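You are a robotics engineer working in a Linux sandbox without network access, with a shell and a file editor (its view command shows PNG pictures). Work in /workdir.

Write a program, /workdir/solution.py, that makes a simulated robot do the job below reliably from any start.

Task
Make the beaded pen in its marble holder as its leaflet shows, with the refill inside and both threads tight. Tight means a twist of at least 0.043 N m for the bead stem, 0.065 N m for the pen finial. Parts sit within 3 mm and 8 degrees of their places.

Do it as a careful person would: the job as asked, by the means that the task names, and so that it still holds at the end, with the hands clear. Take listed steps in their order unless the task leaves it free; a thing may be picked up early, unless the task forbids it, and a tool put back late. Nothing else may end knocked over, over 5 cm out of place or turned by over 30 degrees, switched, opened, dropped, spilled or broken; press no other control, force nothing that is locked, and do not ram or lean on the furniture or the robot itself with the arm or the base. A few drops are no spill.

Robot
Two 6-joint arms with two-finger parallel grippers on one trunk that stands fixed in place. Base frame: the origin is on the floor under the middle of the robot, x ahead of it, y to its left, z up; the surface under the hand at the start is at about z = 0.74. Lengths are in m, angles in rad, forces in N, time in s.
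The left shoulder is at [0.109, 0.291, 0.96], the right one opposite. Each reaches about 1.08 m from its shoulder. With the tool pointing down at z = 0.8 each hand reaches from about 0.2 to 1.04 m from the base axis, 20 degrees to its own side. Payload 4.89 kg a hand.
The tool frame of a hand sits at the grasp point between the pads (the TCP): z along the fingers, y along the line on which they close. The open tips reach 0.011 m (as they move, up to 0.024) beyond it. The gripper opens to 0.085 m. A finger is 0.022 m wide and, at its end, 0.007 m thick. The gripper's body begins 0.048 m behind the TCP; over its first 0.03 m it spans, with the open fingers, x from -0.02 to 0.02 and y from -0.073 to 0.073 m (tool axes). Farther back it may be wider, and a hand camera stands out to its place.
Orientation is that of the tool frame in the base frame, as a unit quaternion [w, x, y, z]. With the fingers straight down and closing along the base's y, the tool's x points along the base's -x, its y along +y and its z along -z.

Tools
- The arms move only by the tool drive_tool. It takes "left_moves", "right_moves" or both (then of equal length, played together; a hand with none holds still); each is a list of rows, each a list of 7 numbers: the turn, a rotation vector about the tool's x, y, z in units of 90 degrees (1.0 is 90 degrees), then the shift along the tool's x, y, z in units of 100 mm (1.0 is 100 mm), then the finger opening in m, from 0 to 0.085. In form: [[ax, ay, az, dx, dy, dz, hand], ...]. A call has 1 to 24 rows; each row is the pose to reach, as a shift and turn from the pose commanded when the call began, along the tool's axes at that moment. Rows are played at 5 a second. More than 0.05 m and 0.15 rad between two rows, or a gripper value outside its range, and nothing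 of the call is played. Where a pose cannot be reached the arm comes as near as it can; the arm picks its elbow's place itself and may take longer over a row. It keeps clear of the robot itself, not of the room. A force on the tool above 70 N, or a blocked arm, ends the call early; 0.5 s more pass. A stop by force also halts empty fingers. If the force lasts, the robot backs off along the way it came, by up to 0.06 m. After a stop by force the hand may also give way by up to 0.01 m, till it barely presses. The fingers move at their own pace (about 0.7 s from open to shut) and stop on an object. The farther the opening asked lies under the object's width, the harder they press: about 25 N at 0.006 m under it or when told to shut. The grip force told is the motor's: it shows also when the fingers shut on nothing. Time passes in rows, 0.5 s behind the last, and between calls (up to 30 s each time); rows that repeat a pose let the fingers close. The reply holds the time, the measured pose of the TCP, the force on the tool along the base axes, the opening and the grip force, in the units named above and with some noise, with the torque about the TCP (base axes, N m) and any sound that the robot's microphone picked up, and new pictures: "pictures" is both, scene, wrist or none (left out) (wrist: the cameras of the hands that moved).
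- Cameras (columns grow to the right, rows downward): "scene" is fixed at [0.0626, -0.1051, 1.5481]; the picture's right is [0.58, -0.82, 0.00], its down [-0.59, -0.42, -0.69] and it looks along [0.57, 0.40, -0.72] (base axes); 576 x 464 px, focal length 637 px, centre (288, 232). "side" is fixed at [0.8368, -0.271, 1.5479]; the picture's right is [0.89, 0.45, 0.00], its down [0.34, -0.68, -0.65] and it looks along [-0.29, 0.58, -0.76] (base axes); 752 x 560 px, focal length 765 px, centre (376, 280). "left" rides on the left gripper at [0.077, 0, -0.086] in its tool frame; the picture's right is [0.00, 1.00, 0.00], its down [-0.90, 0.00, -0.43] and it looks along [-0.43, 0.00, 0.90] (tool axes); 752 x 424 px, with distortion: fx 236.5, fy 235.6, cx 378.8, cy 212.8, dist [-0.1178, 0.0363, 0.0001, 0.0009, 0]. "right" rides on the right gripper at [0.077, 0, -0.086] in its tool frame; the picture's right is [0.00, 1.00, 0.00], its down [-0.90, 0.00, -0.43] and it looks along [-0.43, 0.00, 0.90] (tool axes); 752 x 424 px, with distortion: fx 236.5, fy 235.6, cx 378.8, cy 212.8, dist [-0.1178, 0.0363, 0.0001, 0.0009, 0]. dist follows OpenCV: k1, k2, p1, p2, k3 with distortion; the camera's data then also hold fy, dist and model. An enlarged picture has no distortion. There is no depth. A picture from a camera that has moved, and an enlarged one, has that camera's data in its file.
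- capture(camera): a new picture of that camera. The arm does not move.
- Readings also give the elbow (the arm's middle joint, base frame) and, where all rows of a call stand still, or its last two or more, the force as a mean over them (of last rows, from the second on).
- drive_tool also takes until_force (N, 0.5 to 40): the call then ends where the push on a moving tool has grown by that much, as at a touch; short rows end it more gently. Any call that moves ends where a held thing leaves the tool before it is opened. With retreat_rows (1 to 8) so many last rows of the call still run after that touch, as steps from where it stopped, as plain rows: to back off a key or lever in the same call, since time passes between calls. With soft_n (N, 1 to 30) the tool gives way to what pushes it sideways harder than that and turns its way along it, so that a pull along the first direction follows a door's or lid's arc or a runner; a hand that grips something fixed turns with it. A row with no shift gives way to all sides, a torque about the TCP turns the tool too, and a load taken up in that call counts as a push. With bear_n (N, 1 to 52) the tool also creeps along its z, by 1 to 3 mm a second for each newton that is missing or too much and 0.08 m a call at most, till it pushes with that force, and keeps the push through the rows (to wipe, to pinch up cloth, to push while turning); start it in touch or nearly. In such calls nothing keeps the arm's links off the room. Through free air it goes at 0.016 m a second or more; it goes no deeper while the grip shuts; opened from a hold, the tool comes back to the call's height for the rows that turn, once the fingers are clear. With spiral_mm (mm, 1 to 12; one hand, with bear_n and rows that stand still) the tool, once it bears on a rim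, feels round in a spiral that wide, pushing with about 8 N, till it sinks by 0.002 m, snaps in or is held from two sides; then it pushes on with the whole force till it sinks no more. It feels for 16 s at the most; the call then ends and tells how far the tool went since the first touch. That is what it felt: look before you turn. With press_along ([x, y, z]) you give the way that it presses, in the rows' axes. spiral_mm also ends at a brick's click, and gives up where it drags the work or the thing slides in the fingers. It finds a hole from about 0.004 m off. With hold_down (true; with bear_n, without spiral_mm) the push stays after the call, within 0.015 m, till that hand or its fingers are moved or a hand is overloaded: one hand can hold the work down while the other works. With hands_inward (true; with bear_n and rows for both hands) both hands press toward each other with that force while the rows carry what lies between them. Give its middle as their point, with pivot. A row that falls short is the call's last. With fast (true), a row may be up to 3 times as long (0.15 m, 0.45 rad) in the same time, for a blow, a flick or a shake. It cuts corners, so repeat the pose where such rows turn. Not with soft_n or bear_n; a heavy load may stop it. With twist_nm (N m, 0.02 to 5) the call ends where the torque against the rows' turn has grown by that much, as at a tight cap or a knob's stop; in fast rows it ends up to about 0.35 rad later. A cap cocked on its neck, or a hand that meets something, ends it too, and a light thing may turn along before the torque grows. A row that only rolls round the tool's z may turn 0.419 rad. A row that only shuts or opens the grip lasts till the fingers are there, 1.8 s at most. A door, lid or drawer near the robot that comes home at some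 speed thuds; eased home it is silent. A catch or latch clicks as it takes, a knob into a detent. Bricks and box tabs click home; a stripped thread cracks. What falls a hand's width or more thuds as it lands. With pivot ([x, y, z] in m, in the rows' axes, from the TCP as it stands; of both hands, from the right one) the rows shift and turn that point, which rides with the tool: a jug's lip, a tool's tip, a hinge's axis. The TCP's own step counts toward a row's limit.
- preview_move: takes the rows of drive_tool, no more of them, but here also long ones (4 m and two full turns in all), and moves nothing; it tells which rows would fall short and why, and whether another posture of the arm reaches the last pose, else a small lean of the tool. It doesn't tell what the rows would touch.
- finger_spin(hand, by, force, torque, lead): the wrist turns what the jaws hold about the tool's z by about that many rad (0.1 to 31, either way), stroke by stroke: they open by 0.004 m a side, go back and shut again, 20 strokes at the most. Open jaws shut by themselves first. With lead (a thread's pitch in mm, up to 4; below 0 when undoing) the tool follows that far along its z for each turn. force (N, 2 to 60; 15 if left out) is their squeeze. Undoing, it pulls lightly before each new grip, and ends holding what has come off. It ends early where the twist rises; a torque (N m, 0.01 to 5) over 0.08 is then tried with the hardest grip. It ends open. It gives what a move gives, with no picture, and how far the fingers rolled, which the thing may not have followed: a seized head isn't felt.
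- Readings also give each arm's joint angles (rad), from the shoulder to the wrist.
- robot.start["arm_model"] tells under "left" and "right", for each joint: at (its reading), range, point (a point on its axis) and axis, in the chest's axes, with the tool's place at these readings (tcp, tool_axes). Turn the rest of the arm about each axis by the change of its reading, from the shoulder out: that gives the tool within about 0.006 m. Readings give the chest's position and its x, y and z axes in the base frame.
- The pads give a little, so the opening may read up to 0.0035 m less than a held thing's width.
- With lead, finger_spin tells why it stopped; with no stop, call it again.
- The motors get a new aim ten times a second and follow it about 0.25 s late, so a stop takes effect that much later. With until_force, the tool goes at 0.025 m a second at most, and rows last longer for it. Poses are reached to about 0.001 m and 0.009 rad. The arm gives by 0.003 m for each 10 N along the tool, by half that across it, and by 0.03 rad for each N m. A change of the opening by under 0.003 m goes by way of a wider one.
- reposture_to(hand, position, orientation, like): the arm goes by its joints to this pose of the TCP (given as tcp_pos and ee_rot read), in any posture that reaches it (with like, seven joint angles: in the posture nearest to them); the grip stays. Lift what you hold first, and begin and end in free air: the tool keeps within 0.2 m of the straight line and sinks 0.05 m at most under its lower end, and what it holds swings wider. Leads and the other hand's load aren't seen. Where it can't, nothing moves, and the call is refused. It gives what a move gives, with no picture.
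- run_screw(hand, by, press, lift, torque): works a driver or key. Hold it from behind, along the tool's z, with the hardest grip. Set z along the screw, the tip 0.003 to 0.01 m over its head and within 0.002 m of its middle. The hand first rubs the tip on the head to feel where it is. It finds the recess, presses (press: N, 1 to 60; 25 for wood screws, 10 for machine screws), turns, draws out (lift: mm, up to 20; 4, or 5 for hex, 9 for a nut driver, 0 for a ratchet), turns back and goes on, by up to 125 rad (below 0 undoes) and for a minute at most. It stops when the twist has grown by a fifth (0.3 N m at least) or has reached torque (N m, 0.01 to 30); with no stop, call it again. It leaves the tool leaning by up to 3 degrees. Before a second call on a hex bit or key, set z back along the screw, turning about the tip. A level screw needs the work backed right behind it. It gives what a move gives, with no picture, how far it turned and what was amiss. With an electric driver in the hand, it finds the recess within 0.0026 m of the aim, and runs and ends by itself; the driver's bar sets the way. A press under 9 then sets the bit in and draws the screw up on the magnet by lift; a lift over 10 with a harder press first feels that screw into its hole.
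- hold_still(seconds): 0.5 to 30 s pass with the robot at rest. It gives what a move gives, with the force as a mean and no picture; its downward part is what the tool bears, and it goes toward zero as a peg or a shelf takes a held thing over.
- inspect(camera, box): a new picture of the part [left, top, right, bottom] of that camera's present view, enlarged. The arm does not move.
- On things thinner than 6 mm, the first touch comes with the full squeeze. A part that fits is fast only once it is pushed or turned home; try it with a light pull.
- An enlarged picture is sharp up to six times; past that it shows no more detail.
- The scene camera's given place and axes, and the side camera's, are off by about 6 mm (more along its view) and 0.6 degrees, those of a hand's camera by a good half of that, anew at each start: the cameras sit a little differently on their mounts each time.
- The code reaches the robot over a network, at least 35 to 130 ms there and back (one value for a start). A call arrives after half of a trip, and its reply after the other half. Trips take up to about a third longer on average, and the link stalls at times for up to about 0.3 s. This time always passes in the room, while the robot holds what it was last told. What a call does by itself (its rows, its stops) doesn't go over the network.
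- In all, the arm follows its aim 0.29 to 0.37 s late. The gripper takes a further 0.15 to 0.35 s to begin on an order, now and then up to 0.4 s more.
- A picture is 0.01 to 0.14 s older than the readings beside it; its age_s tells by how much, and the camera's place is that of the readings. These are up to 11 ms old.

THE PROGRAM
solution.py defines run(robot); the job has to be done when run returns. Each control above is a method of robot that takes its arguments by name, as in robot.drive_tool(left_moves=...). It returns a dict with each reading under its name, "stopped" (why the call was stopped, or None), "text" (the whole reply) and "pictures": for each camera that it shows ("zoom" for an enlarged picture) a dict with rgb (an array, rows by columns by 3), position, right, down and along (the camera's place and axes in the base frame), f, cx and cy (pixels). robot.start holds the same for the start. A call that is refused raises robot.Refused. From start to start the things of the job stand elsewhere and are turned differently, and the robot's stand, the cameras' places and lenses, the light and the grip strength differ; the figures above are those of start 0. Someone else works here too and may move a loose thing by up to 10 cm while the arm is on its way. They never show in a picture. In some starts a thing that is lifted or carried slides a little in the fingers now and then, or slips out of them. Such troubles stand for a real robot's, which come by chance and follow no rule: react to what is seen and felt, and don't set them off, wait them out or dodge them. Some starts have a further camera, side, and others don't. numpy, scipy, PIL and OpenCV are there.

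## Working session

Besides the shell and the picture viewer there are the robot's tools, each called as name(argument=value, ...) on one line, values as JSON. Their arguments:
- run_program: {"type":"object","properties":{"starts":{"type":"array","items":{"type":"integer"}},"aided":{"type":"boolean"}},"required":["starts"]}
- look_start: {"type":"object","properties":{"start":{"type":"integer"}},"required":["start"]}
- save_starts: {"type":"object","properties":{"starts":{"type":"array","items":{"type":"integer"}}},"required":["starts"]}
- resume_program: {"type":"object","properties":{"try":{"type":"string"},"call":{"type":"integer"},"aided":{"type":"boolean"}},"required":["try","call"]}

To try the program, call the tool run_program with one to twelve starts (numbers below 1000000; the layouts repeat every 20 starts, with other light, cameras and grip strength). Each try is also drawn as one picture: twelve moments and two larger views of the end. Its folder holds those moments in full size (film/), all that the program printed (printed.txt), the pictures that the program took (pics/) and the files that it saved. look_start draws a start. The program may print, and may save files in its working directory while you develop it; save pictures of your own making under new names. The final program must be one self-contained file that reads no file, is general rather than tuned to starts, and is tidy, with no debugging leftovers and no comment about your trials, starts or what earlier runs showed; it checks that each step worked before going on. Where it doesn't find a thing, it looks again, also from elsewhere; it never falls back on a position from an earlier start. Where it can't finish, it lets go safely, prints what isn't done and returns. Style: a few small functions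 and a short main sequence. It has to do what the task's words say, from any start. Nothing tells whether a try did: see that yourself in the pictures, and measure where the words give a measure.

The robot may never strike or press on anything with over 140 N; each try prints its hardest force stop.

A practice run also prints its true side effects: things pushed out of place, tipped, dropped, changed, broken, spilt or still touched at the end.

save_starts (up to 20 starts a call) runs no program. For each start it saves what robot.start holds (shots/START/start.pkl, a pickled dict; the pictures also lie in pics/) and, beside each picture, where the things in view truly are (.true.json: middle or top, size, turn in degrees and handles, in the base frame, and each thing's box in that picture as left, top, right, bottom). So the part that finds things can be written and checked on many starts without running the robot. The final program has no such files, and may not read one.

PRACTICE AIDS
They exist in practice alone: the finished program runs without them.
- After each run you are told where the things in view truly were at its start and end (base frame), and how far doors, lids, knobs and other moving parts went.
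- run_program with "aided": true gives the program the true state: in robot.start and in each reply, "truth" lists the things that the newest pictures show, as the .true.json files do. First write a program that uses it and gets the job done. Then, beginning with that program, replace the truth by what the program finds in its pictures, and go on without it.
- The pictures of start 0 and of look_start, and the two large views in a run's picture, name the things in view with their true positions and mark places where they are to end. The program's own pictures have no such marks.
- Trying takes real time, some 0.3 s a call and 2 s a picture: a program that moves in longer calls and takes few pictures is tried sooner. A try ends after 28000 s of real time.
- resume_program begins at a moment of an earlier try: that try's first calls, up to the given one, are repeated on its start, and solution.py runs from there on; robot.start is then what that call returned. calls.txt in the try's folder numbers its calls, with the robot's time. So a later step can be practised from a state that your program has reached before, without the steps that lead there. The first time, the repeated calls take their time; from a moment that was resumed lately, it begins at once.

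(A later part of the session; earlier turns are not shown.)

```bash
cd /workdir && cat src/a_head.py src/d_hand.py
```

```text
"""Makes the beaded pen in its marble holder.

The left hand fetches every part and finds it with its own camera, by matching the part's
outline to the picture. The right hand holds the barrel while a thread is turned.
"""
from collections import namedtuple
from contextlib import suppress

import cv2
import numpy as np
from scipy import ndimage
from scipy.optimize import least_squares
from scipy.spatial.distance import cdist
from scipy.spatial.transform import Rotation

X, Y, Z = np.eye(3)

# Heights above the floor, in m.
TABLE = 0.740
BLOCK_TOP = TABLE + 0.034
PEN_HINGE = TABLE + 0.031
HOLDER_TOP = TABLE + 0.042
BARREL_TOP = TABLE + 0.084
COLLAR_TOP = TABLE + 0.096
ROD_TOP = TABLE + 0.180
TRAVEL = ROD_TOP + 0.045
OPEN = 0.03
LEFT_SHOULDER = np.array([0.06, 0.42])

# A part is a solid of revolution: convex bodies and sharp rings, as (radius, height) over its foot.
# Its tint is its colour against the table's: log red/green, log blue/green, log brightness.
Part = namedtuple('Part', 'name bodies rings tint', defaults=[(), None])
Pose = namedtuple('Pose', 'foot axis')


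def bead(name, radius, height, corner, tint):
    lower = [(radius - corner * (1 - np.sin(t)), corner * (1 - np.cos(t))) for t in np.linspace(0, np.pi / 2, 6)]
    return Part(name + ' bead', [lower + [(r, height - h) for r, h in lower]], [(0.0032, height)], tint)


BRASS = bead('brass', 0.0064, 0.008, 0.0007, (0.2, -0.62, -0.25))
TEAL = bead('teal', 0.0076, 0.010, 0.0024, (-0.68, 0.0, -0.35))
PINK = bead('pink', 0.0084, 0.012, 0.0030, (0.77, 0.46, -0.15))
DAISY = bead('daisy', 0.0097, 0.016, 0.0043, (0.0, 0.05, -0.85))
PURPLE = bead('purple', 0.0084, 0.012, 0.0030, (0.21, 0.69, -0.3))
WHITE = bead('white', 0.0076, 0.010, 0.0024, (0.0, 0.0, 0.28))
FINIAL = Part('finial', [[(0.0062, 0), (0.007, 0.0009), (0.007, 0.0098), (0.0055, 0.0122), (0.0036, 0.0133),
                          (0.0015, 0.014)]], [], (0.0, 0.0, -0.15))
BEADS = [BRASS, TEAL, PINK, DAISY, PURPLE, WHITE, BRASS]
SMALL_PARTS = [BRASS, TEAL, PINK, DAISY, PURPLE, WHITE, FINIAL]
BARREL = Part('barrel', [[(0.0008, 0), (0.0059, 0.016), (0.0059, 0.078)]], [(0.0059, 0.078), (0.0047, 0.078)])
REFILL = Part('refill', [[(0.0005, 0), (0.003, 0.009), (0.003, 0.046)],
                         [(0.003, 0.046), (0.003, 0.054), (0.002, 0.055)]])
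STEM = Part('stem', [[(0.0064, 0.007), (0.0064, 0.019)], [(0.0014, 0.019), (0.0014, 0.101), (0.0004, 0.103)]],
            [(0.0064, 0.019)])
HOLDER = Part('holder', [], [(0.0063, 0.0405), (0.0078, 0.042)])


class Failed(Exception):
    """A step has gone wrong."""


class Slipped(Failed):
    """The part has left the fingers."""


def unit(v):
    return v / np.linalg.norm(v, axis=-1, keepdims=True)


def height(part):
    return max(h for body in (*part.bodies, part.rings) for _, h in body)


def radius(part):
    return max(r for body in (*part.bodies, part.rings) for r, _ in body)


def top_of(part, pose):
    return pose.foot + height(part) * pose.axis


def middle_of(part, pose):
    return pose.foot + height(part) / 2 * pose.axis


def at_height(point, z):
    return np.array([point[0], point[1], z])


def turn(vector):
    return Rotation.from_rotvec(vector).as_matrix()


def downward(yaw, tilt=0.0):
    """Orientation of a hand that points down, tipped about the line on which it closes."""
    return turn(yaw * Z) @ np.diag([-1.0, 1.0, -1.0]) @ turn(tilt * Y)


# ---------------------------------------------------------------- a hand

def within_reach(pos, yaw=0.0, tilt=0.0):
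    """The point itself, or the nearest at its height that the left hand reaches when turned so."""
    wrist = pos[:2] - 0.3 * downward(yaw, tilt)[:2, 2] - LEFT_SHOULDER
    reach = 0.103 + np.sqrt(0.81 ** 2 - (pos[2] - 0.718) ** 2)
    return at_height(pos[:2] - wrist * max(0, 1 - reach / np.linalg.norm(wrist)), pos[2])


class Hand:
    """One arm. It keeps track of the pose that it was last told, since rows count from there."""

    def __init__(self, robot, side):
        self.robot, self.side = robot, side
        self.read(robot.start)
        self.aim_here()
        self.opening, self.held, self.taken_at = 0.085, None, None
        picture = robot.start['pictures'][side]
        lever = np.array([picture['right'], picture['down'], picture['along']]) @ (picture['position'] - self.pos)
        self.mount = np.r_[lever, 0, 0, 0]
        self.wide_view = View(picture, self.pos, self.rot, self.mount)

    def read(self, reply):
        w, x, y, z = reply[self.side + '_ee_rot']
        self.pos, self.rot = np.array(reply[self.side + '_tcp_pos']), Rotation.from_quat([x, y, z, w]).as_matrix()
        self.width, self.reply = reply[self.side + '_gripper_width'], reply

    def aim_here(self):
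        self.aim = self.pos, self.rot
        self.yaw = np.arctan2(-self.rot[0, 1], self.rot[1, 1])
        self.tilt = np.arctan2(self.rot[2, 0], -self.rot[2, 2])

    def drive(self, poses, **limits):
        """Plays poses as rows; tells whether the hand got to the last."""
        (pos, rot), (goal_pos, goal_rot), width = self.aim, poses[-1], self.width
        rows = [[*Rotation.from_matrix(rot.T @ r).as_rotvec() / (np.pi / 2), *rot.T @ (p - pos) * 10, self.opening]
                for p, r in poses]
        self.read(self.robot.drive_tool(**{self.side + '_moves': np.round(rows, 6).tolist()}, **limits))
        slack = 0.004 + 0.02 * np.linalg.norm(goal_pos - pos)
        arrived = not self.reply['stopped'] and np.linalg.norm(self.pos - goal_pos) < slack
        if arrived:
            twisted = Rotation.from_matrix(goal_rot.T @ self.rot).as_rotvec()
            self.aim = goal_pos + 0.4 * (self.pos - goal_pos), goal_rot @ turn(0.4 * twisted)
        else:
            self.aim_here()
        if self.held and self.width < max(0.0012, width - 0.004):
            self.held = None
            raise Slipped('it slipped out of the fingers')
        return arrived

    def move(self, pos=None, yaw=None, tilt=None, opening=None, step=0.045, **limits):
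        """Goes in a straight line; tells whether it got there."""
        self.opening = self.opening if opening is None else opening
        start = np.r_[self.aim[0], self.yaw, self.tilt]
        goal = np.r_[start[:3] if pos is None else pos, self.yaw if yaw is None else yaw,
                     self.tilt if tilt is None else tilt]
        count = int(max(np.linalg.norm(goal[:3] - start[:3]) / step, np.linalg.norm(goal[3:] - start[3:]) / 0.13)) + 1
        way = np.linspace(start, goal, count + 1)[1:]
        for leg in np.array_split(way, (count + 21) // 22):
            self.yaw, self.tilt = leg[-1, 3:]
            if not self.drive([(row[:3], downward(*row[3:])) for row in leg], **limits):
                return False
        return True

    def go(self, pos=None, yaw=None, tilt=None, opening=None, step=0.045):
        """A move through free air."""
        if not self.move(pos, yaw, tilt, opening, step):
            raise Failed(f'the {self.side} hand was stopped on its way')

    def rise(self):
        if self.pos[2] < TRAVEL - 0.008:
            self.go(within_reach(at_height(self.aim[0], TRAVEL), self.yaw, self.tilt), step=0.035)

    def travel(self, pos, yaw, tilt=0.0, opening=None):
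        """Goes to pos over the top of everything on the table."""
        self.rise()
        self.go(within_reach(at_height(pos, max(pos[2], TRAVEL)), yaw, tilt), yaw, tilt, opening)
        if pos[2] < TRAVEL:
            self.go(within_reach(pos, yaw, tilt))

    def set_down(self, pos, yaw, tilt):
        """Lowers what it holds till the TCP is at pos or something touches, lets go and rises."""
        self.travel(pos + 0.045 * Z, yaw, tilt)
        if self.move(pos + 0.006 * Z, step=0.005, until_force=3):
            self.move(pos + 0.0005 * Z, step=0.001, until_force=2)
        self.release()
        self.rise()

    def roll(self, yaw, sink=0.0):
        """Rolls about the tool's own axis to that yaw and sinks meanwhile."""
        (pos, rot), angle = self.aim, self.yaw - yaw
        shares = np.linspace(0, 1, int(abs(angle) / 0.41) + 2)[1:]
        self.yaw = yaw
        self.drive([(pos + share * sink * rot[:, 2], rot @ turn(share * angle * Z)) for share in shares])

    def grip(self, opening):
        self.opening = opening
        self.drive([self.aim])

    def release(self):
        self.held = None
        self.grip(OPEN)

    def to_world(self, pose):
        return Pose(self.pos + self.rot @ pose.foot, self.rot @ pose.axis)

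    def to_tool(self, pose):
        return Pose(self.rot.T @ (pose.foot - self.pos), self.rot.T @ pose.axis)

    def picture(self, box):
        reply = self.robot.inspect(camera=self.side, box=[int(round(edge)) for edge in box])
        return View(reply['pictures']['zoom'], self.pos, self.rot, self.mount)

    def look(self, *points, margin=0.015):
        """An enlarged picture that shows these points with a margin round them."""
        wide = self.wide_view
        around = np.array([p + margin * way for p in points for way in (X, -X, Y, -Y)])
        pixels = wide.project((around - self.pos) @ self.rot @ wide.hand_rot.T + wide.hand_pos)
        size = np.array(wide.rgb.shape[1::-1])
        half = size / 2 * np.clip((np.ptp(pixels, axis=0) / size).max(), 1 / 6, 1)
        middle = np.clip((pixels.min(0) + pixels.max(0)) / 2, half, size - half)
        return self.picture([*middle - half, *middle + half])
```

```bash
cd /workdir && cat src/e_job.py
```

```text
# ---------------------------------------------------------------- getting ready

class Bench:
    """The two hands, and what is known of the table and of the pen so far."""

    def __init__(self, robot):
        self.robot, self.left, self.right = robot, Hand(robot, 'left'), Hand(robot, 'right')
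        self.survey = self.holder = None
        self.stack, self.misses = [], []


def look_over_table(bench, attempt):
    """Maps the table from high up, from another place at each attempt."""
    middle = np.array([0.70, 0.27, 0]) if bench.holder is None else bench.holder
    dx, dy = [(0.03, 0.02), (0.08, 0.14), (-0.05, -0.08), (-0.08, 0.14), (0.08, -0.08)][attempt % 5]
    bench.left.travel(at_height(middle + [dx, dy, 0], TABLE + 0.37), 0.0, 0.22)
    bench.survey = Survey(bench.left.picture([141, 0, 611, 240]))


def find_holder(bench):
    for attempt in range(5):
        look_over_table(bench, attempt)
        place = bench.survey.holder()
        if place is not None:
            bench.left.travel(at_height(place, TRAVEL), 0.0)
            view = bench.left.look(at_height(place, HOLDER_TOP), margin=0.022)
            pose, score = locate([view], HOLDER, Pose(place, Z), 0.012)
            if score > 0.48:
                bench.holder = pose.foot
                return
    raise Failed('the holder is not found')


def fit_mount(views, mount, holder):
    """The camera's mount and the holder's place on which all views of the bore agree."""
    spread = np.array([0.003, 0.003, 0.007, 0.006, 0.006, 0.006])

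    def assume(x):
        for view in views:
            view.remount(mount + x[:6] * spread)
        return holder + np.r_[x[6:], 0] * 1e-3

    def misses(x, pixels):
        bore = at_height(assume(x), HOLDER_TOP)
        return np.concatenate([x[:6]] + [(view.project(bore) - pixel) / view.scale(bore) / 2e-4
                                         for view, pixel in zip(views, pixels)])

    x = np.zeros(8)
    for _ in range(2):
        poses, scores = zip(*(locate([view], HOLDER, Pose(assume(x), Z), 0.008) for view in views))
        fit = least_squares(misses, x, args=[[view.project(top_of(HOLDER, pose)) for view, pose in zip(views, poses)]])
        x = fit.x
    if min(scores) < 0.4 or np.abs(fit.fun[6:]).max() > 5:
        raise Failed('the views of the holder do not agree')
    return mount + x[:6] * spread, assume(x)


def get_ready(bench, part):
    """Finds the holder, and with it how the left camera truly sits on its mount."""
    hand, views = bench.left, []
    park_right_hand(bench)
    find_holder(bench)
    for side, z, yaw in ((0, TRAVEL, 0), (0.14, TRAVEL, 0), (-0.12, TRAVEL, 0), (0, TRAVEL, 1.6),
                         (0, BARREL_TOP, 1.6), (0, BARREL_TOP, 0), (0, BARREL_TOP, -1.6)):
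        hand.go(within_reach(at_height(bench.holder + side * Y, z)), yaw, opening=OPEN)
        views.append(hand.look(bench.holder + height(part) * Z, margin=0.018))
    hand.mount, bench.holder = fit_mount(views, hand.mount, bench.holder)
    look_over_table(bench, 0)


# ---------------------------------------------------------------- fetching parts

FINGER = 0.024
TIPPING_YAW, TIPPING_TILT = -2.4, 1.1
# For each long part: its hole's place along the block, and the heights of its foot and of the grip.
BLOCK_SLOTS = {'stem': (-0.045, 0.027, 0.096), 'refill': (0.0, 0.010, 0.049), 'barrel': (0.045, 0.004, 0.062)}


def sight(hand, part, pose, reach, floor=0.0):
    """Looks for a part near that pose; gives the view, the pose found and its score."""
    view = hand.look(at_height(pose.foot, max(floor, TABLE)), top_of(part, pose), margin=0.012 + reach)
    return view, *locate([view], part, pose, reach, floor)


def tcp_for(part, pose, grip, z):
    """Where the TCP is when the fingertips are at the part, at height z."""
    tips = at_height(middle_of(part, pose), z + 0.011 * abs(grip.tilt)) - grip.offset * downward(grip.yaw)[:, 0]
    return tips - FINGER * downward(grip.yaw, grip.tilt)[:, 2]


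def take(hand, part, pose, grip, z):
    """Grips the part with the fingertips at height z and lifts it clear; tells whether it has it."""
    if not hand.move(tcp_for(part, pose, grip, z), step=0.008, until_force=4):
        return False
    hand.grip(0.0)
    if hand.width < 0.0015:
        hand.release()
        return False
    held = hand.to_tool(pose)
    hand.held = Pose(held.foot * [1, 0, 1], unit(held.axis * [1, 0, 1]))
    hand.taken_at = hand.aim[0], grip.yaw, grip.tilt
    hand.go(hand.aim[0] + 0.035 * Z, step=0.012)
    return True


def take_from_block(hand, part, middle, row):
    slot, foot, grip_z = BLOCK_SLOTS[part.name]
    pose = Pose(at_height(middle + slot * row, TABLE + foot), Z)
    grip = Grip(np.arctan2(row[1], row[0]) - np.copysign(0.4, row[1]))
    hand.travel(at_height(pose.foot, TABLE + 0.168), grip.yaw, opening=OPEN)
    _, pose, score = sight(hand, part, pose, 0.014, BLOCK_TOP)
    if score < 0.5 or not hand.move(tcp_for(part, pose, grip, TABLE + grip_z), until_force=4):
        return False
    _, pose, score = sight(hand, part, pose, 0.005, BLOCK_TOP)
    return score > 0.5 and take(hand, part, pose, grip, TABLE + grip_z)


def fetch_from_block(bench, part):
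    for attempt in range(6):
        if attempt:
            look_over_table(bench, attempt - 1)
        block = bench.survey.block()
        if block and take_from_block(bench.left, part, *block):
            return
    raise Failed('it is not found in the block')


def colour_of(view, part, pose):
    """The colour of a small part's upper side."""
    if pose.axis[2] > 0.5:
        points = circle(top_of(part, pose) - 0.1 * height(part) * pose.axis, 0.68 * radius(part), pose.axis)
    else:
        points = circle(middle_of(part, pose) + 0.6 * radius(part) * Z, 0.65 * radius(part))
    return np.median(view.colours(points[None])[0], 0)


def has_colour(view, part, pose):
    """Whether what is on the table at that pose has this part's colour rather than another's."""
    table_colour = np.median(view.colours(circle(at_height(pose.foot, TABLE), 0.02)[None])[0], 0)
    seen = tint(colour_of(view, part, pose), table_colour)
    return min(SMALL_PARTS, key=lambda other: tint_gap(other, seen)) is part and tint_gap(part, seen) < 0.45


def sight_on_table(hand, part, place, reach):
    """Looks for a small part near that place, standing or lying; gives the view, the pose found and its score."""
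    view, pose, score = sight(hand, part, Pose(at_height(place, TABLE), Z), reach)
    if score < 0.8:
        middle = at_height(pose.foot, TABLE + radius(part))
        lying, lying_score = max((locate([view], part, Pose(middle - height(part) / 2 * axis, axis), 0.006)
                                  for axis in circle(0, 1, count=24)), key=lambda found: found[1])
        if lying_score > max(score + 0.07, 0.65):
            return view, lying, lying_score
    return view, pose, score


def plain(pose, grip):
    return pose.axis[2] > 0.5 and not grip.tilt and not grip.offset


def tippable(part, pose, grip):
    """Whether a lying part in this grip comes upright when the hand tips back."""
    top_ahead = pose.axis @ downward(grip.yaw)[:, 0]
    return grip.offset < 0 and (top_ahead if part is FINIAL else abs(top_ahead)) > 0.9


def room(place, grip, things, box):
    """How far the things stay from a box of the hand (its x, z and half sides); below 0, they reach into it."""
    middle = place + downward(grip.yaw, grip.tilt) @ [box[0] - grip.offset, 0, box[1]]
    outside = np.abs((things - middle[:2]) @ downward(grip.yaw)[:2, :2]) - box[2:]
    return np.linalg.norm(outside.clip(0), axis=1).min(initial=0.02) - 5e-6 * (outside < 0).all(1).sum()


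def best_grip(bench, part, pose, view=None):
    """The grip with most room, unlike those that have missed; one that saves work later is preferred."""
    place, heading, pen = middle_of(part, pose), np.arctan2(pose.axis[1], pose.axis[0]), bench.holder[None, :2]
    low = circle(bench.holder, 0.04, count=240)[:, :2]
    if view:
        seen = Map(view, place, 0.00025, 160).things(0.002, place, radius(part) + 0.007, 0.04)
        low = np.r_[low, seen[cdist(seen, pen)[:, 0] > 0.052]]

    def merit(grip):
        fingers = 1e3 * room(place, grip, low, (0, 0, 0.011, 0.023))
        body = 1e3 * min(room(place, grip, pen, box) for box in ((0, -0.08, 0.02, 0.073), (0.03, -0.12, 0.07, 0.028)))
        handy = plain(pose, grip) or tippable(part, pose, grip)
        missed = sum(abs(grip.yaw - miss.yaw) < 0.5 and grip[1:] == miss[1:] for miss in bench.misses)
        return (min(fingers, 3) + 0.1 * min(fingers, 12) + 0.1 * body - 100 * (body < 14) - 5 * (body < 18)
                + 2.5 * handy - 4 * missed - 0.15 * abs(grip.yaw) + 4 * grip.tilt)

    yaws = np.linspace(-2.4, 2.4, 33) if pose.axis[2] > 0.5 else heading + np.pi / 2 * np.arange(-3, 4)
    return max((Grip(yaw, tilt, offset) for yaw in yaws if abs(yaw) < 2.45
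                for tilt in (0.0, -0.12) for offset in (0.0, -0.007, 0.007)), key=merit)


def set_aside(bench, upright):
    """Sets the held part down on a free place, as it is or tipped so that it falls upright."""
    pos, _, tilt = bench.left.taken_at
    near = np.array([max(bench.holder[0] - 0.08, 0.52), bench.holder[1] - 0.14, TABLE])
    place = bench.survey.free_place(near, -downward(TIPPING_YAW)[:, 0])
    if upright:
        bench.left.set_down(place + 0.0215 * Z, TIPPING_YAW, TIPPING_TILT)
    else:
        bench.left.set_down(at_height(place, pos[2]), TIPPING_YAW + np.pi / 2, tilt)


def come_close(bench, part, pose, view):
    """Brings the open fingers just over a small part; gives their grip and the pose seen from there, or None."""
    hand = bench.left
    for _ in range(2):
        grip, expected = best_grip(bench, part, pose, view), pose
        over = tcp_for(part, pose, grip, TABLE + 0.026)
        hand.travel(at_height(over, TRAVEL), grip.yaw, grip.tilt)
        if not hand.move(over, until_force=4):
            return grip, None
        _, pose, score = sight_on_table(hand, part, middle_of(part, pose), 0.006)
        if score < 0.5 or abs(pose.axis @ expected.axis) > 0.9:
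            break
    return grip, pose if score > 0.5 else None


def take_from_table(bench, part, place):
    """Takes a small part; tells whether it is in the hand now, upright and in a plain grip."""
    hand = bench.left
    hand.travel(at_height(place, TRAVEL), best_grip(bench, part, Pose(place, Z)).yaw, opening=OPEN)
    view, pose, score = sight_on_table(hand, part, place, 0.014)
    if score < 0.5 or not has_colour(view, part, pose):
        return False
    grip, pose = come_close(bench, part, pose, view)
    if pose is None or not take(hand, part, pose, grip, TABLE + 0.002):
        bench.misses.append(grip)
    elif not plain(pose, grip):
        set_aside(bench, tippable(part, pose, grip))
    return bool(hand.held)


def fetch_from_table(bench, part):
    bench.misses = []
    for attempt in range(8):
        if attempt:
            look_over_table(bench, attempt - 1)
        for sighting in bench.survey.likely(part, attempt):
            if take_from_table(bench, part, sighting.place):
                return bench.survey.strike_off(sighting)
    raise Failed('it is not found on the table')


# ---------------------------------------------------------------- putting parts on

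def raised(part, by):
    *bodies, rings = ([(r, h + by) for r, h in body] for body in (*part.bodies, part.rings))
    return Part(part.name, bodies, rings)


def stack_top(bench):
    return COLLAR_TOP + sum(height(part) for part in bench.stack)


def pen_model(bench):
    """The bare rod and what it rises from, over a foot on the table."""
    top = stack_top(bench) - TABLE
    below = bench.stack[-1] if bench.stack else Part('collar', STEM.bodies[:1], STEM.rings)
    below = raised(below, top - height(below))
    rod = [(0.0014, top), (0.0014, ROD_TOP - TABLE - 0.002), (0.0004, ROD_TOP - TABLE)]
    return Part('pen', below.bodies + [rod], below.rings)


STANDING_BARREL = raised(BARREL, BARREL_TOP - TABLE - height(BARREL))


def sight_target(bench, target, yaws, gap):
    """Hovers with the held part over the target, and finds the target's top and axis from each of the yaws."""
    hand = bench.left
    for attempt in range(3):
        if attempt and not at_pen(bench.right):
            find_holder(bench)
        top, views = bench.holder + height(target) * Z, []
        hand.travel(top + (gap + hand.held.foot[2]) * Z, yaws[0])
        for yaw in yaws:
            if yaw != hand.yaw:
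                hand.roll(yaw)
            lowest = at_height(top, stack_top(bench) - 0.012 if target.name == 'pen' else top[2] - 0.01)
            views.append(hand.look(lowest, top, margin=0.016))
        if target is HOLDER:
            pose, score = locate(views, target, Pose(bench.holder, Z), 0.006)
        else:
            pose, score = locate(views, target, Pose(bench.holder, Z), 0.008 if target.name == 'pen' else 0.004,
                                 HOLDER_TOP, PEN_HINGE, lean=0.01)
        if score > 0.35:
            top = top_of(target, pose)
            return Pose(top, Z if target is HOLDER else unit(top - at_height(bench.holder, PEN_HINGE)))
    raise Failed(f'the {target.name} is not found')


def sight_held(hand, part):
    """Finds how the part sits in the fingers. If it seems nearer to the camera, it has slid down them."""
    held, ahead = hand.to_world(hand.held), hand.rot[:, 0]
    view = hand.look(held.foot, top_of(part, held), margin=0.013)
    pose, _ = locate([view], part, held, 0.004, lean=0.005)
    shift = (middle_of(part, pose) - middle_of(part, held)) @ ahead
    if shift > 0.001:
        ray = middle_of(part, pose) - view.pos
        pose, _ = refine([view], part, Pose(pose.foot - ray * shift / (ray @ ahead), pose.axis), lean=0.005)
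    if shift > -0.0012:
        hand.held = hand.to_tool(pose)


def lower_into(hand, mouth, depth, force):
    """Lowers the held part's foot along the mouth's axis, by that depth at most; gives how deep it went."""
    hanging = downward(hand.yaw, hand.tilt) @ hand.held.foot
    for _ in range(3):
        hand.go(mouth.foot + 0.003 * mouth.axis - hanging, step=0.015)
        if np.linalg.norm(np.cross(hand.to_world(hand.held).foot - mouth.foot, mouth.axis)) < 0.0007:
            break
    hand.move(mouth.foot - depth * mouth.axis - hanging, step=0.004, until_force=force)
    return (mouth.foot - hand.to_world(hand.held).foot) @ mouth.axis


def bring(bench, part, target, yaws, gap, depth, enough, force):
    """Sets the held part into or onto the target, trying anew while it stops short of enough depth."""
    for _ in range(4):
        mouth = sight_target(bench, target, yaws, gap)
        sight_held(bench.left, part)
        reached = lower_into(bench.left, mouth, depth, force)
        if reached > enough:
            return mouth
        bench.left.go(bench.left.aim[0] + (max(reached, 0) + gap) * Z, step=0.01)
    raise Failed(f'it does not fit the {target.name}')


def bring_and_let_go(bench, *way):
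    """A part that slips on the way may still fall into place, so that is left to the look that follows."""
    with suppress(Slipped):
        bring(bench, *way)
    bench.left.release()
    bench.left.rise()


def views_of_pen(bench, part, back=0.0):
    """Views of a part of the standing pen from two sides in turn, each with the pose found and its score."""
    hand, top = bench.left, bench.holder + height(part) * Z
    lowest = at_height(top, max(HOLDER_TOP, TABLE + min(h for _, h in part.bodies[0])))
    for yaw in (hand.yaw, hand.yaw - np.copysign(1.2, hand.yaw)):
        hand.travel(at_height(top, TRAVEL) - back * downward(yaw)[:, 0], yaw)
        view = hand.look(top, lowest, margin=0.016)
        yield view, *locate([view], part, Pose(bench.holder, Z), 0.007, HOLDER_TOP, PEN_HINGE, lean=0.01)


def stand_barrel(bench, part):
    fetch_from_block(bench, part)
    bring_and_let_go(bench, part, HOLDER, [bench.left.yaw], 0.02, 0.039, 0.022, 8)
    if not any(score > 0.65 for _, _, score in views_of_pen(bench, STANDING_BARREL)):
        raise Failed('it is not seen in the holder')


def shows_refill(bench, view, barrel):
    """Whether the refill's blue end is seen down the barrel's mouth."""
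    end = top_of(STANDING_BARREL, barrel) - 0.01 * Z
    inside = np.stack([circle(end, size) for size in (0.001, 0.002, 0.003, 0.004)])
    blues = [tint(colour, bench.survey.table_colour) @ [-1, 1, 0] for colour in view.colours(inside).reshape(-1, 3)]
    return np.percentile(blues, 90) > 0.3


def drop_in_refill(bench, part):
    hand = bench.left
    fetch_from_block(bench, part)
    bring_and_let_go(bench, part, STANDING_BARREL, [hand.yaw], 0.02, hand.held.foot[2] - 0.026, 0.025, 3)
    if not any(shows_refill(bench, view, pose) for view, pose, _ in views_of_pen(bench, STANDING_BARREL, 0.045)):
        raise Failed('it is not seen in the barrel')


def shows_bead(bench, part, view, pose):
    """Whether the top of the stack has this bead's colour, and not that of the bead before."""
    seated = Pose(pose.foot + (stack_top(bench) - TABLE) * pose.axis, pose.axis)
    seen = tint(colour_of(view, part, seated), np.median(view.rgb.reshape(-1, 3), 0))
    return tint_gap(part, seen) < min([0.45] + [tint_gap(before, seen) for before in bench.stack[-1:]])


def thread_bead(bench, part):
    hand, seat = bench.left, stack_top(bench)
    fetch_from_table(bench, part)
    first, depth = np.clip(hand.yaw, -1.3, 1.3), min(ROD_TOP - seat - 0.001, hand.held.foot[2] + 0.042)
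    bring_and_let_go(bench, part, pen_model(bench), [first, first - np.copysign(1.4, first)], 0.019, depth, 0.007, 3)
    if not any(score > 0.45 and shows_bead(bench, part, view, pose)
               for view, pose, score in views_of_pen(bench, raised(part, seat - TABLE))):
        raise Failed('it is not seen on the stem')
    bench.stack.append(part)


# ---------------------------------------------------------------- the threads

PARK, PARK_YAW, LEVEL = np.array([0.56, -0.22, 1.0]), 0.35 - np.pi, np.pi / 2 - 0.2


def park_right_hand(bench):
    """Turns the right hand level, out of the left one's way."""
    hand = bench.right
    x, y, z, w = Rotation.from_matrix(downward(PARK_YAW, LEVEL)).as_quat().tolist()
    hand.read(bench.robot.reposture_to(hand='right', position=PARK.tolist(), orientation=[w, x, y, z],
                                       like=[0.05, 0.1, 0, 2.2, 0.5, -1.4, 0]))
    hand.aim_here()


def at_pen(right_hand):
    return right_hand.pos[2] < ROD_TOP


def heading_to_pen(bench):
    """The direction from the right shoulder to the pen."""
    return np.arctan2(bench.holder[1] + LEFT_SHOULDER[1], bench.holder[0] - LEFT_SHOULDER[0])


def hold_barrel(bench):
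    hand, yaw = bench.right, heading_to_pen(bench) - np.pi
    ahead = downward(yaw, LEVEL)[:, 2]
    grip = at_height(bench.holder, TABLE + 0.063) - 0.01 * ahead
    hand.go(grip - 0.1 * ahead + 0.04 * Z, yaw, opening=0.04)
    hand.go(grip - 0.045 * ahead)
    if not hand.move(grip, step=0.01, until_force=4):
        raise Failed('the right hand does not get round the barrel')
    hand.go(grip)
    hand.grip(0.0)
    if not 0.008 < hand.width < 0.014:
        raise Failed('the right hand does not hold the barrel')


def free_barrel(bench):
    hand = bench.right
    hand.grip(0.04)
    hand.go(hand.aim[0] - 0.07 * hand.rot[:, 2], step=0.02)
    hand.go(PARK, PARK_YAW)


def start_thread(bench, part, target, yaws, gap, enough):
    """Has the right hand hold the barrel, and sets the held part on its thread."""
    sight_target(bench, target, yaws[:1], gap)
    hold_barrel(bench)
    return bring(bench, part, target, yaws, gap, 0.006, enough, 3)


def run_down(hand, turns, pitch, squeeze, slid=0.0):
    """Spins the held part down its thread, stroke by stroke, and ends with the fingers open."""
    width, hand.held = hand.width, None
    for stroke in range(int(np.ceil(turns * 2 * np.pi / 5))):
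        if stroke:
            hand.roll(2.5, sink=slid * (stroke == 1))
        hand.grip(max(0.0, width - squeeze))
        hand.roll(-2.5, sink=pitch * 5 / (2 * np.pi))
        hand.grip(width + 0.008)


def twist(bench):
    """The torque on the pen's threads, as both wrists felt it at the left hand's last call."""
    felt = bench.left.reply
    left, right = (felt[hand.side + '_ft_torque'] - np.cross(bench.holder - hand.pos, felt[hand.side + '_force'])
                   for hand in (bench.left, bench.right))
    return (left - right)[2] / 2


def tighten(bench, point, step, needed):
    """Grips and turns about the upright through point, step by step, till the twist is surely over the needed one."""
    hand = bench.left
    first_yaw, opening, lever = hand.yaw, hand.opening, hand.aim[1].T @ (point - hand.aim[0])

    def swing(yaw):
        hand.move(point - downward(yaw, hand.tilt) @ lever, yaw)

    for _ in range(8):
        hand.grip(0.0)
        if hand.width < 0.008:
            raise Slipped('it is not on its thread')
        felt = [0.0] * 12
        for _ in range(36):
            swing(hand.yaw - step * (felt[-1] < needed + 0.04))
            felt.append(twist(bench))
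            if len(felt) > 14 and any(np.mean(felt[-n:]) > needed + 0.052 / np.sqrt(n) for n in (3, 6, 12)):
                return
        hand.grip(opening)
        for yaw in np.linspace(hand.yaw, first_yaw, 4)[1:]:
            swing(yaw)
    raise Failed('it does not get tight')


def screw_in_stem(bench, part):
    hand = bench.left
    fetch_from_block(bench, part)
    mouth = start_thread(bench, part, STANDING_BARREL, [heading_to_pen(bench) + 1.5], 0.025, 0.002)
    run_down(hand, 3.9, 0.0008, 0.006)
    collar, yaw = at_height(mouth.foot, COLLAR_TOP - 0.0055), heading_to_pen(bench) - 1.2
    grip = collar - 0.017 * downward(yaw, -0.5)[:, 2]
    hand.travel(grip + 0.03 * Z, yaw, -0.5, opening=0.024)
    hand.move(grip, step=0.008, until_force=3)
    hand.go(grip)
    tighten(bench, collar, 0.05, 0.043)
    hand.grip(0.024)
    hand.rise()
    free_barrel(bench)


def leave_upright(bench):
    """Stirs the pen's top in ever smaller circles, which brings its tip to the middle of the bore, and lets go."""
    hand = bench.left
    middle, ways = at_height(bench.holder, hand.aim[0][2]), np.tile(circle(0, 1, count=8), (3, 1))
    hand.drive([(middle + size * way, hand.aim[1]) for size, way in zip(np.linspace(0.004, 0.0012, 24), ways)])
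    hand.go(middle)
    hand.release()
    hand.go(at_height(middle, TRAVEL + 0.01), step=0.03)


def screw_on_finial(bench, part):
    hand = bench.left
    fetch_from_table(bench, part)
    mouth = start_thread(bench, part, pen_model(bench), [1.0, 2.4], 0.019, 0.0007)
    run_down(hand, 7.1, 0.00065, 0.003, slid=np.clip(hand.held.foot[2] - FINGER - 0.002, 0, 0.005))
    hand.roll(0.0)
    tighten(bench, at_height(mouth.foot, ROD_TOP), 0.035, 0.065)
    hand.grip(OPEN)
    hand.grip(0.012)
    free_barrel(bench)
    leave_upright(bench)


# ---------------------------------------------------------------- the job

def let_go(bench):
    """Puts back what the left hand still holds, and takes both hands clear."""
    hand, troubles = bench.left, (Failed, bench.robot.Refused)
    with suppress(*troubles):
        if hand.held:
            hand.set_down(*hand.taken_at)
    with suppress(*troubles):
        hand.release()
        hand.rise()
    with suppress(*troubles):
        if at_pen(bench.right):
            free_barrel(bench)


def do(bench, step, part):
    """Tries a step a few times, looking anew after each mishap; tells whether it is done."""
    for attempt in range(4):
        try:
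            if attempt:
                find_holder(bench)
            step(bench, part)
            return True
        except (Failed, bench.robot.Refused) as error:
            print(f'Trouble with the {part.name}: {error}.')
            let_go(bench)
    return False


def run(robot):
    bench = Bench(robot)
    steps = [(get_ready, HOLDER), (stand_barrel, BARREL), (drop_in_refill, REFILL), (screw_in_stem, STEM),
             *((thread_bead, part) for part in BEADS), (screw_on_finial, FINIAL)]
    while steps and do(bench, *steps[0]):
        steps.pop(0)
    missing = [part.name for _, part in steps if part is not HOLDER]
    print(f'Not done, these parts are not in place: {", ".join(missing)}.' if missing else 'The pen is made.')
```

```bash
cd /workdir && ls runs | tail -40; ls runs/023_start208 runs/023_start208/film; cat src/z_dev.py; cat dev/x4.py; tail -30 runs/023_start208/trace.txt
```

```text
018_start12
018_start16
018_start21
018_start22
019_start13
019_start14
019_start16
019_start2
019_start5
019_start9
020_start1
020_start10
020_start15
020_start18
020_start3
020_start6
021_start27
021_start32
021_start34
021_start36
021_start41
021_start42
022_start24
022_start28
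022_start31
022_start37
022_start39
022_start43
023_start200
023_start201
023_start202
023_start203
023_start204
023_start205
023_start206
023_start207
023_start208
023_start209
023_start210
023_start211
runs/023_start208:
calls.txt
film
film.png
log.pkl
pics
printed.txt
solution.py
trace.txt

runs/023_start208/film:
00_0s.png
01_27s.png
02_53s.png
03_86s.png
04_114s.png
05_147s.png
06_186s.png
07_232s.png
08_299s.png
09_397s.png
10_493s.png
11_591s.png


# ================================================================ development logging
import pickle as _pickle, sys as _sys, traceback as _tb, time as _time
np.set_printoptions(precision=1, suppress=True, linewidth=200)
_LOG, _FITS, _T, _OUT, _LY = [], [], [0.0], [], []
_print = print
def print(*a):
    _p('PRINT', *a)
    if not globals().get('_QUIET'): _print(*a)
def _p(*a):
    _OUT.append('%6.1f ' % _T[0] + ' '.join(str(x) for x in a))
class _Spy:
    def __init__(self, robot):
        self._r, self.Refused, self.n = robot, robot.Refused, 0
        self.start = dict(robot.start)
        if 'left' not in self.start.get('pictures', {}) or 'right' not in self.start.get('pictures', {}):
            self.start['pictures'] = {s: robot.capture(camera=s)['pictures'][s] for s in ('left', 'right')}
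    def __getattr__(self, name):
        f = getattr(self._r, name)
        def call(**kw):
            r = f(**kw); self.n += 1; self.last = r
            _T[0] = r.get('time', _T[0])
            if r['stopped'] and 'as was asked' not in r['stopped']: _p('STOP', r['stopped'], '|', r['text'][-300:].replace('\n', ' ; '))
            extra = [l for l in r['text'].split('\n') if 'sound' in l.lower() or 'heard' in l.lower()]
            if name not in ('inspect', 'capture'):
                side = 'right' if 'right_moves' in kw or kw.get('hand') == 'right' else 'left'
                _p('   #%d' % self.n, name[:5], side[0], len(kw.get(side + '_moves', [])), np.array(r[side + '_tcp_pos']) * 1000, 'F', r[side + '_force'], 'Tz', r['left_ft_torque'][2], r['right_ft_torque'][2], 'w', r[side + '_gripper_width'], 'g', r[side + '_grasp_force'], (r['stopped'] or '')[:60], *extra)
            return r
        return call
_picture = Hand.picture
def _pic(self, box):
    v = _picture(self, box); r = self.robot.last; p = dict(r['pictures']['zoom'])
    p['rgb'] = cv2.imencode('.png', p['rgb'])[1]
    v.n = len(_LOG); v.truth = r.get('truth', [])
    _LOG.append(dict(pic=p, pos=self.pos, rot=self.rot, mount=self.mount.copy(), truth=v.truth, call=self.robot.n, by=_sys._getframe(2).f_code.co_name, width=self.width))
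    return v
Hand.picture = _pic
_locate = locate
def locate(views, part, pose, reach, *a, **k):
    out, score = _locate(views, part, pose, reach, *a, **k)
    _FITS.append(dict(views=[v.n for v in views], part=tuple(part), guess=tuple(pose), reach=reach, a=a, k=k, out=tuple(out), score=score, by=_sys._getframe(1).f_code.co_name))
    if _sys._getframe(1).f_code.co_name == '<genexpr>' and part.name != 'holder':
        _LY.append((score, out)); _FITS.pop()
        if len(_LY) == 24:
            s, o = max(_LY, key=lambda x: x[0]); _LY.clear()
            _p('LYING score %.2f' % s, 'middle', middle_of(part, o) * 1000, 'heading %.2f' % np.arctan2(o.axis[1], o.axis[0]))
        return out, score
    key = 'stem' if part.name == 'pen' else part.name.split()[0]
    T = sorted((t for t in views[-1].truth if key in t['name']), key=lambda t: np.linalg.norm(t['centre'][:2] - out.foot[:2]))
    _p('FIT', len(_FITS) - 1, 'pic', [v.n for v in views], part.name, 'score %.2f' % score, 'moved', (out.foot - pose.foot) * 1000, 'foot', out.foot * 1000, 'top', (out.foot + height(part) * out.axis) * 1000, 'lean %.1f' % np.degrees(np.arccos(min(1, abs(out.axis[2])))),
       *(['truth', T[0]['centre'], T[0].get('tilt'), T[0].get('foot_top_z')] if T else []))
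    return out, score
def _trace(name):
    f = globals()[name]
    def g(*a, **k):
        r = f(*a, **k)
        _p('<' + name, *[x.name for x in a if isinstance(x, Part)], '->', np.round(r, 4).tolist() if isinstance(r, (float, np.ndarray)) else r if isinstance(r, (bool, np.bool_)) else np.round(r, 3).tolist() if isinstance(r, Grip) else '')
        return r
    globals()[name] = g
for _n in ('take', 'lower_into', 'twist', 'tighten', 'look_over_table', 'do', 'best_grip', 'set_aside', 'let_go', *globals().get('_MORE', ())):
    if _n in globals(): _trace(_n)
_Bench = Bench
def Bench(robot):
    global _B
    _B = _Bench(robot)
    return _B
_run = run
def run(robot):
    t0 = _time.time()
    try:
        globals().get('_main', _run)(_Spy(robot))
    except Exception:
        _p(_tb.format_exc()); _print(_tb.format_exc()[-1200:])
    finally:
        _p('mount', _B.left.mount * 1000, 'holder', _B.holder)
        open('trace.txt', 'w').write('\n'.join(_OUT) + '\n')
        _pickle.dump(dict(pics=_LOG, fits=_FITS), open('log.pkl', 'wb'))
        _print('sim %.0f s, real %.0f s, %d pictures' % (_T[0], _time.time() - t0, len(_LOG)))


def _measure(bench, tag):
    hand = bench.left
    part = raised(FINIAL, 0.913 - TABLE)
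    view, pose, score = next(views_of_pen(bench, part))
    T = {t['name']: t for t in view.truth}
    f = T.get('pen finial', {}); h = [t for n, t in T.items() if 'holder' in n]
    _print(tag, 'seen', (top_of(part, pose) - bench.holder)[:2] * 1000, '%.2f' % score, 'truth', (np.array(f['centre'][:2]) - bench.holder[:2]) * 1000 if f else None)
    return top_of(part, pose)
def _main(robot):
    _run(robot)
    bench = _B; hand = bench.left; rng = np.random.default_rng(1)
    top = _measure(bench, 'end')
    robot.hold_still(seconds=20)
    top = _measure(bench, 'later')
    for k in range(3):
        hand.go(at_height(top, 0.9385), step=0.01); hand.grip(0.012)
        a = rng.uniform(0, 6.28)
        hand.go(at_height(bench.holder, 0.9385) + 0.005 * np.array([np.cos(a), np.sin(a), 0]))
        leave_upright(bench)
        top = _measure(bench, 'stir %d' % k)
 552.5    #330 drive l 1 [586.1 232.1 941.2] F [0.0, -0.8, 0.4] Tz 0.0 0.02 w 0.0142 g 12.4 
 555.8    #331 drive l 13 [586.3 231.8 940.8] F [0.6, 0.3, 0.6] Tz 0.07 -0.06 w 0.0142 g 11.6 
 557.1    #332 drive l 1 [586.1 231.9 940.7] F [-0.2, -0.2, -0.1] Tz 0.03 -0.01 w 0.0221 g 0.0 
 560.4    #333 drive l 13 [586.2 232.6 940.7] F [0.0, -0.4, 0.0] Tz 0.01 0.0 w 0.0221 g 0.1 
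 562.4    #334 drive l 1 [586.1 232.5 940.8] F [0.4, -0.3, -0.5] Tz -0.03 -0.01 w 0.0135 g 8.1 
 565.7    #335 drive l 13 [585.9 232.4 939.8] F [0.4, -0.4, -0.2] Tz 0.08 -0.06 w 0.0139 g 10.5 
 567.0    #336 drive l 1 [585.9 232.4 939.8] F [0.3, 0.3, 0.6] Tz 0.0 -0.01 w 0.0221 g 0.1 
 569.1    #337 drive l 7 [586.  232.  939.6] F [-0.2, -0.6, 0.3] Tz 0.02 0.01 w 0.0221 g 0.0 
 570.4    #338 drive l 1 [585.9 231.9 939.7] F [0.8, -0.3, -0.5] Tz -0.03 0.04 w 0.0138 g 29.6 
 571.3    #339 drive l 1 [585.9 232.1 939.7] F [-0.7, 0.0, 0.6] Tz 0.06 -0.04 w 0.0138 g 28.6 
 571.3 <twist -> 0.0533
 572.2    #340 drive l 1 [586.4 232.8 939.7] F [-0.7, -1.1, 0.0] Tz 0.1 -0.12 w 0.0132 g 29.3 
 572.2 <twist -> 0.1108
 573.1    #341 drive l 1 [586.4 232.7 939.7] F [-0.8, -1.6, -0.1] Tz 0.07 -0.1 w 0.0132 g 28.7 
 573.1 <twist -> 0.0866
 574.0    #342 drive l 1 [585.8 231.7 939.6] F [0.7, 0.3, 0.2] Tz 0.12 -0.12 w 0.0132 g 28.5 
 574.0 <twist -> 0.1227
 574.0 <tighten -> 
 575.5    #343 drive l 1 [585.8 231.7 939.6] F [-0.4, 0.2, -0.4] Tz 0.01 -0.02 w 0.0303 g 0.0 
 576.8    #344 drive l 1 [585.8 231.7 939.6] F [-0.2, 0.2, -0.7] Tz 0.01 0.02 w 0.0136 g 4.7 
 578.3    #345 drive r 1 [579.8 223.1 804.9] F [-0.2, -0.1, -0.3] Tz -0.01 -0.03 w 0.0405 g 0.1 
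 579.8    #346 drive r 4 [537.  170.  817.9] F [-0.9, 0.7, 0.2] Tz 0.06 -0.01 w 0.0405 g 0.0 
 582.5    #347 drive r 10 [ 563.2 -220.7  997. ] F [-0.3, -0.9, 0.5] Tz 0.01 0.02 w 0.0405 g 0.0 
 588.1    #348 drive l 24 [585.  230.8 939.8] F [0.2, -0.5, 0.4] Tz 0.0 0.0 w 0.0133 g 3.7 
 589.0    #349 drive l 1 [584.4 230.2 939.9] F [-0.4, 0.1, -0.2] Tz 0.02 -0.02 w 0.0133 g 4.2 
 590.3    #350 drive l 1 [584.3 230.2 939.9] F [-0.5, 0.5, 0.2] Tz 0.0 -0.01 w 0.0302 g 0.1 
 591.4    #351 drive l 2 [586.8 230.5 974.9] F [0.4, -0.1, 0.2] Tz -0.03 -0.02 w 0.0302 g 0.0 
 591.4 <do finial -> True
 591.4 PRINT The pen is made.
 591.4 mount [  -1.7  -31.9 -109.3    1.7   -0.6    1.3] holder [0.6 0.2 0.7]
```

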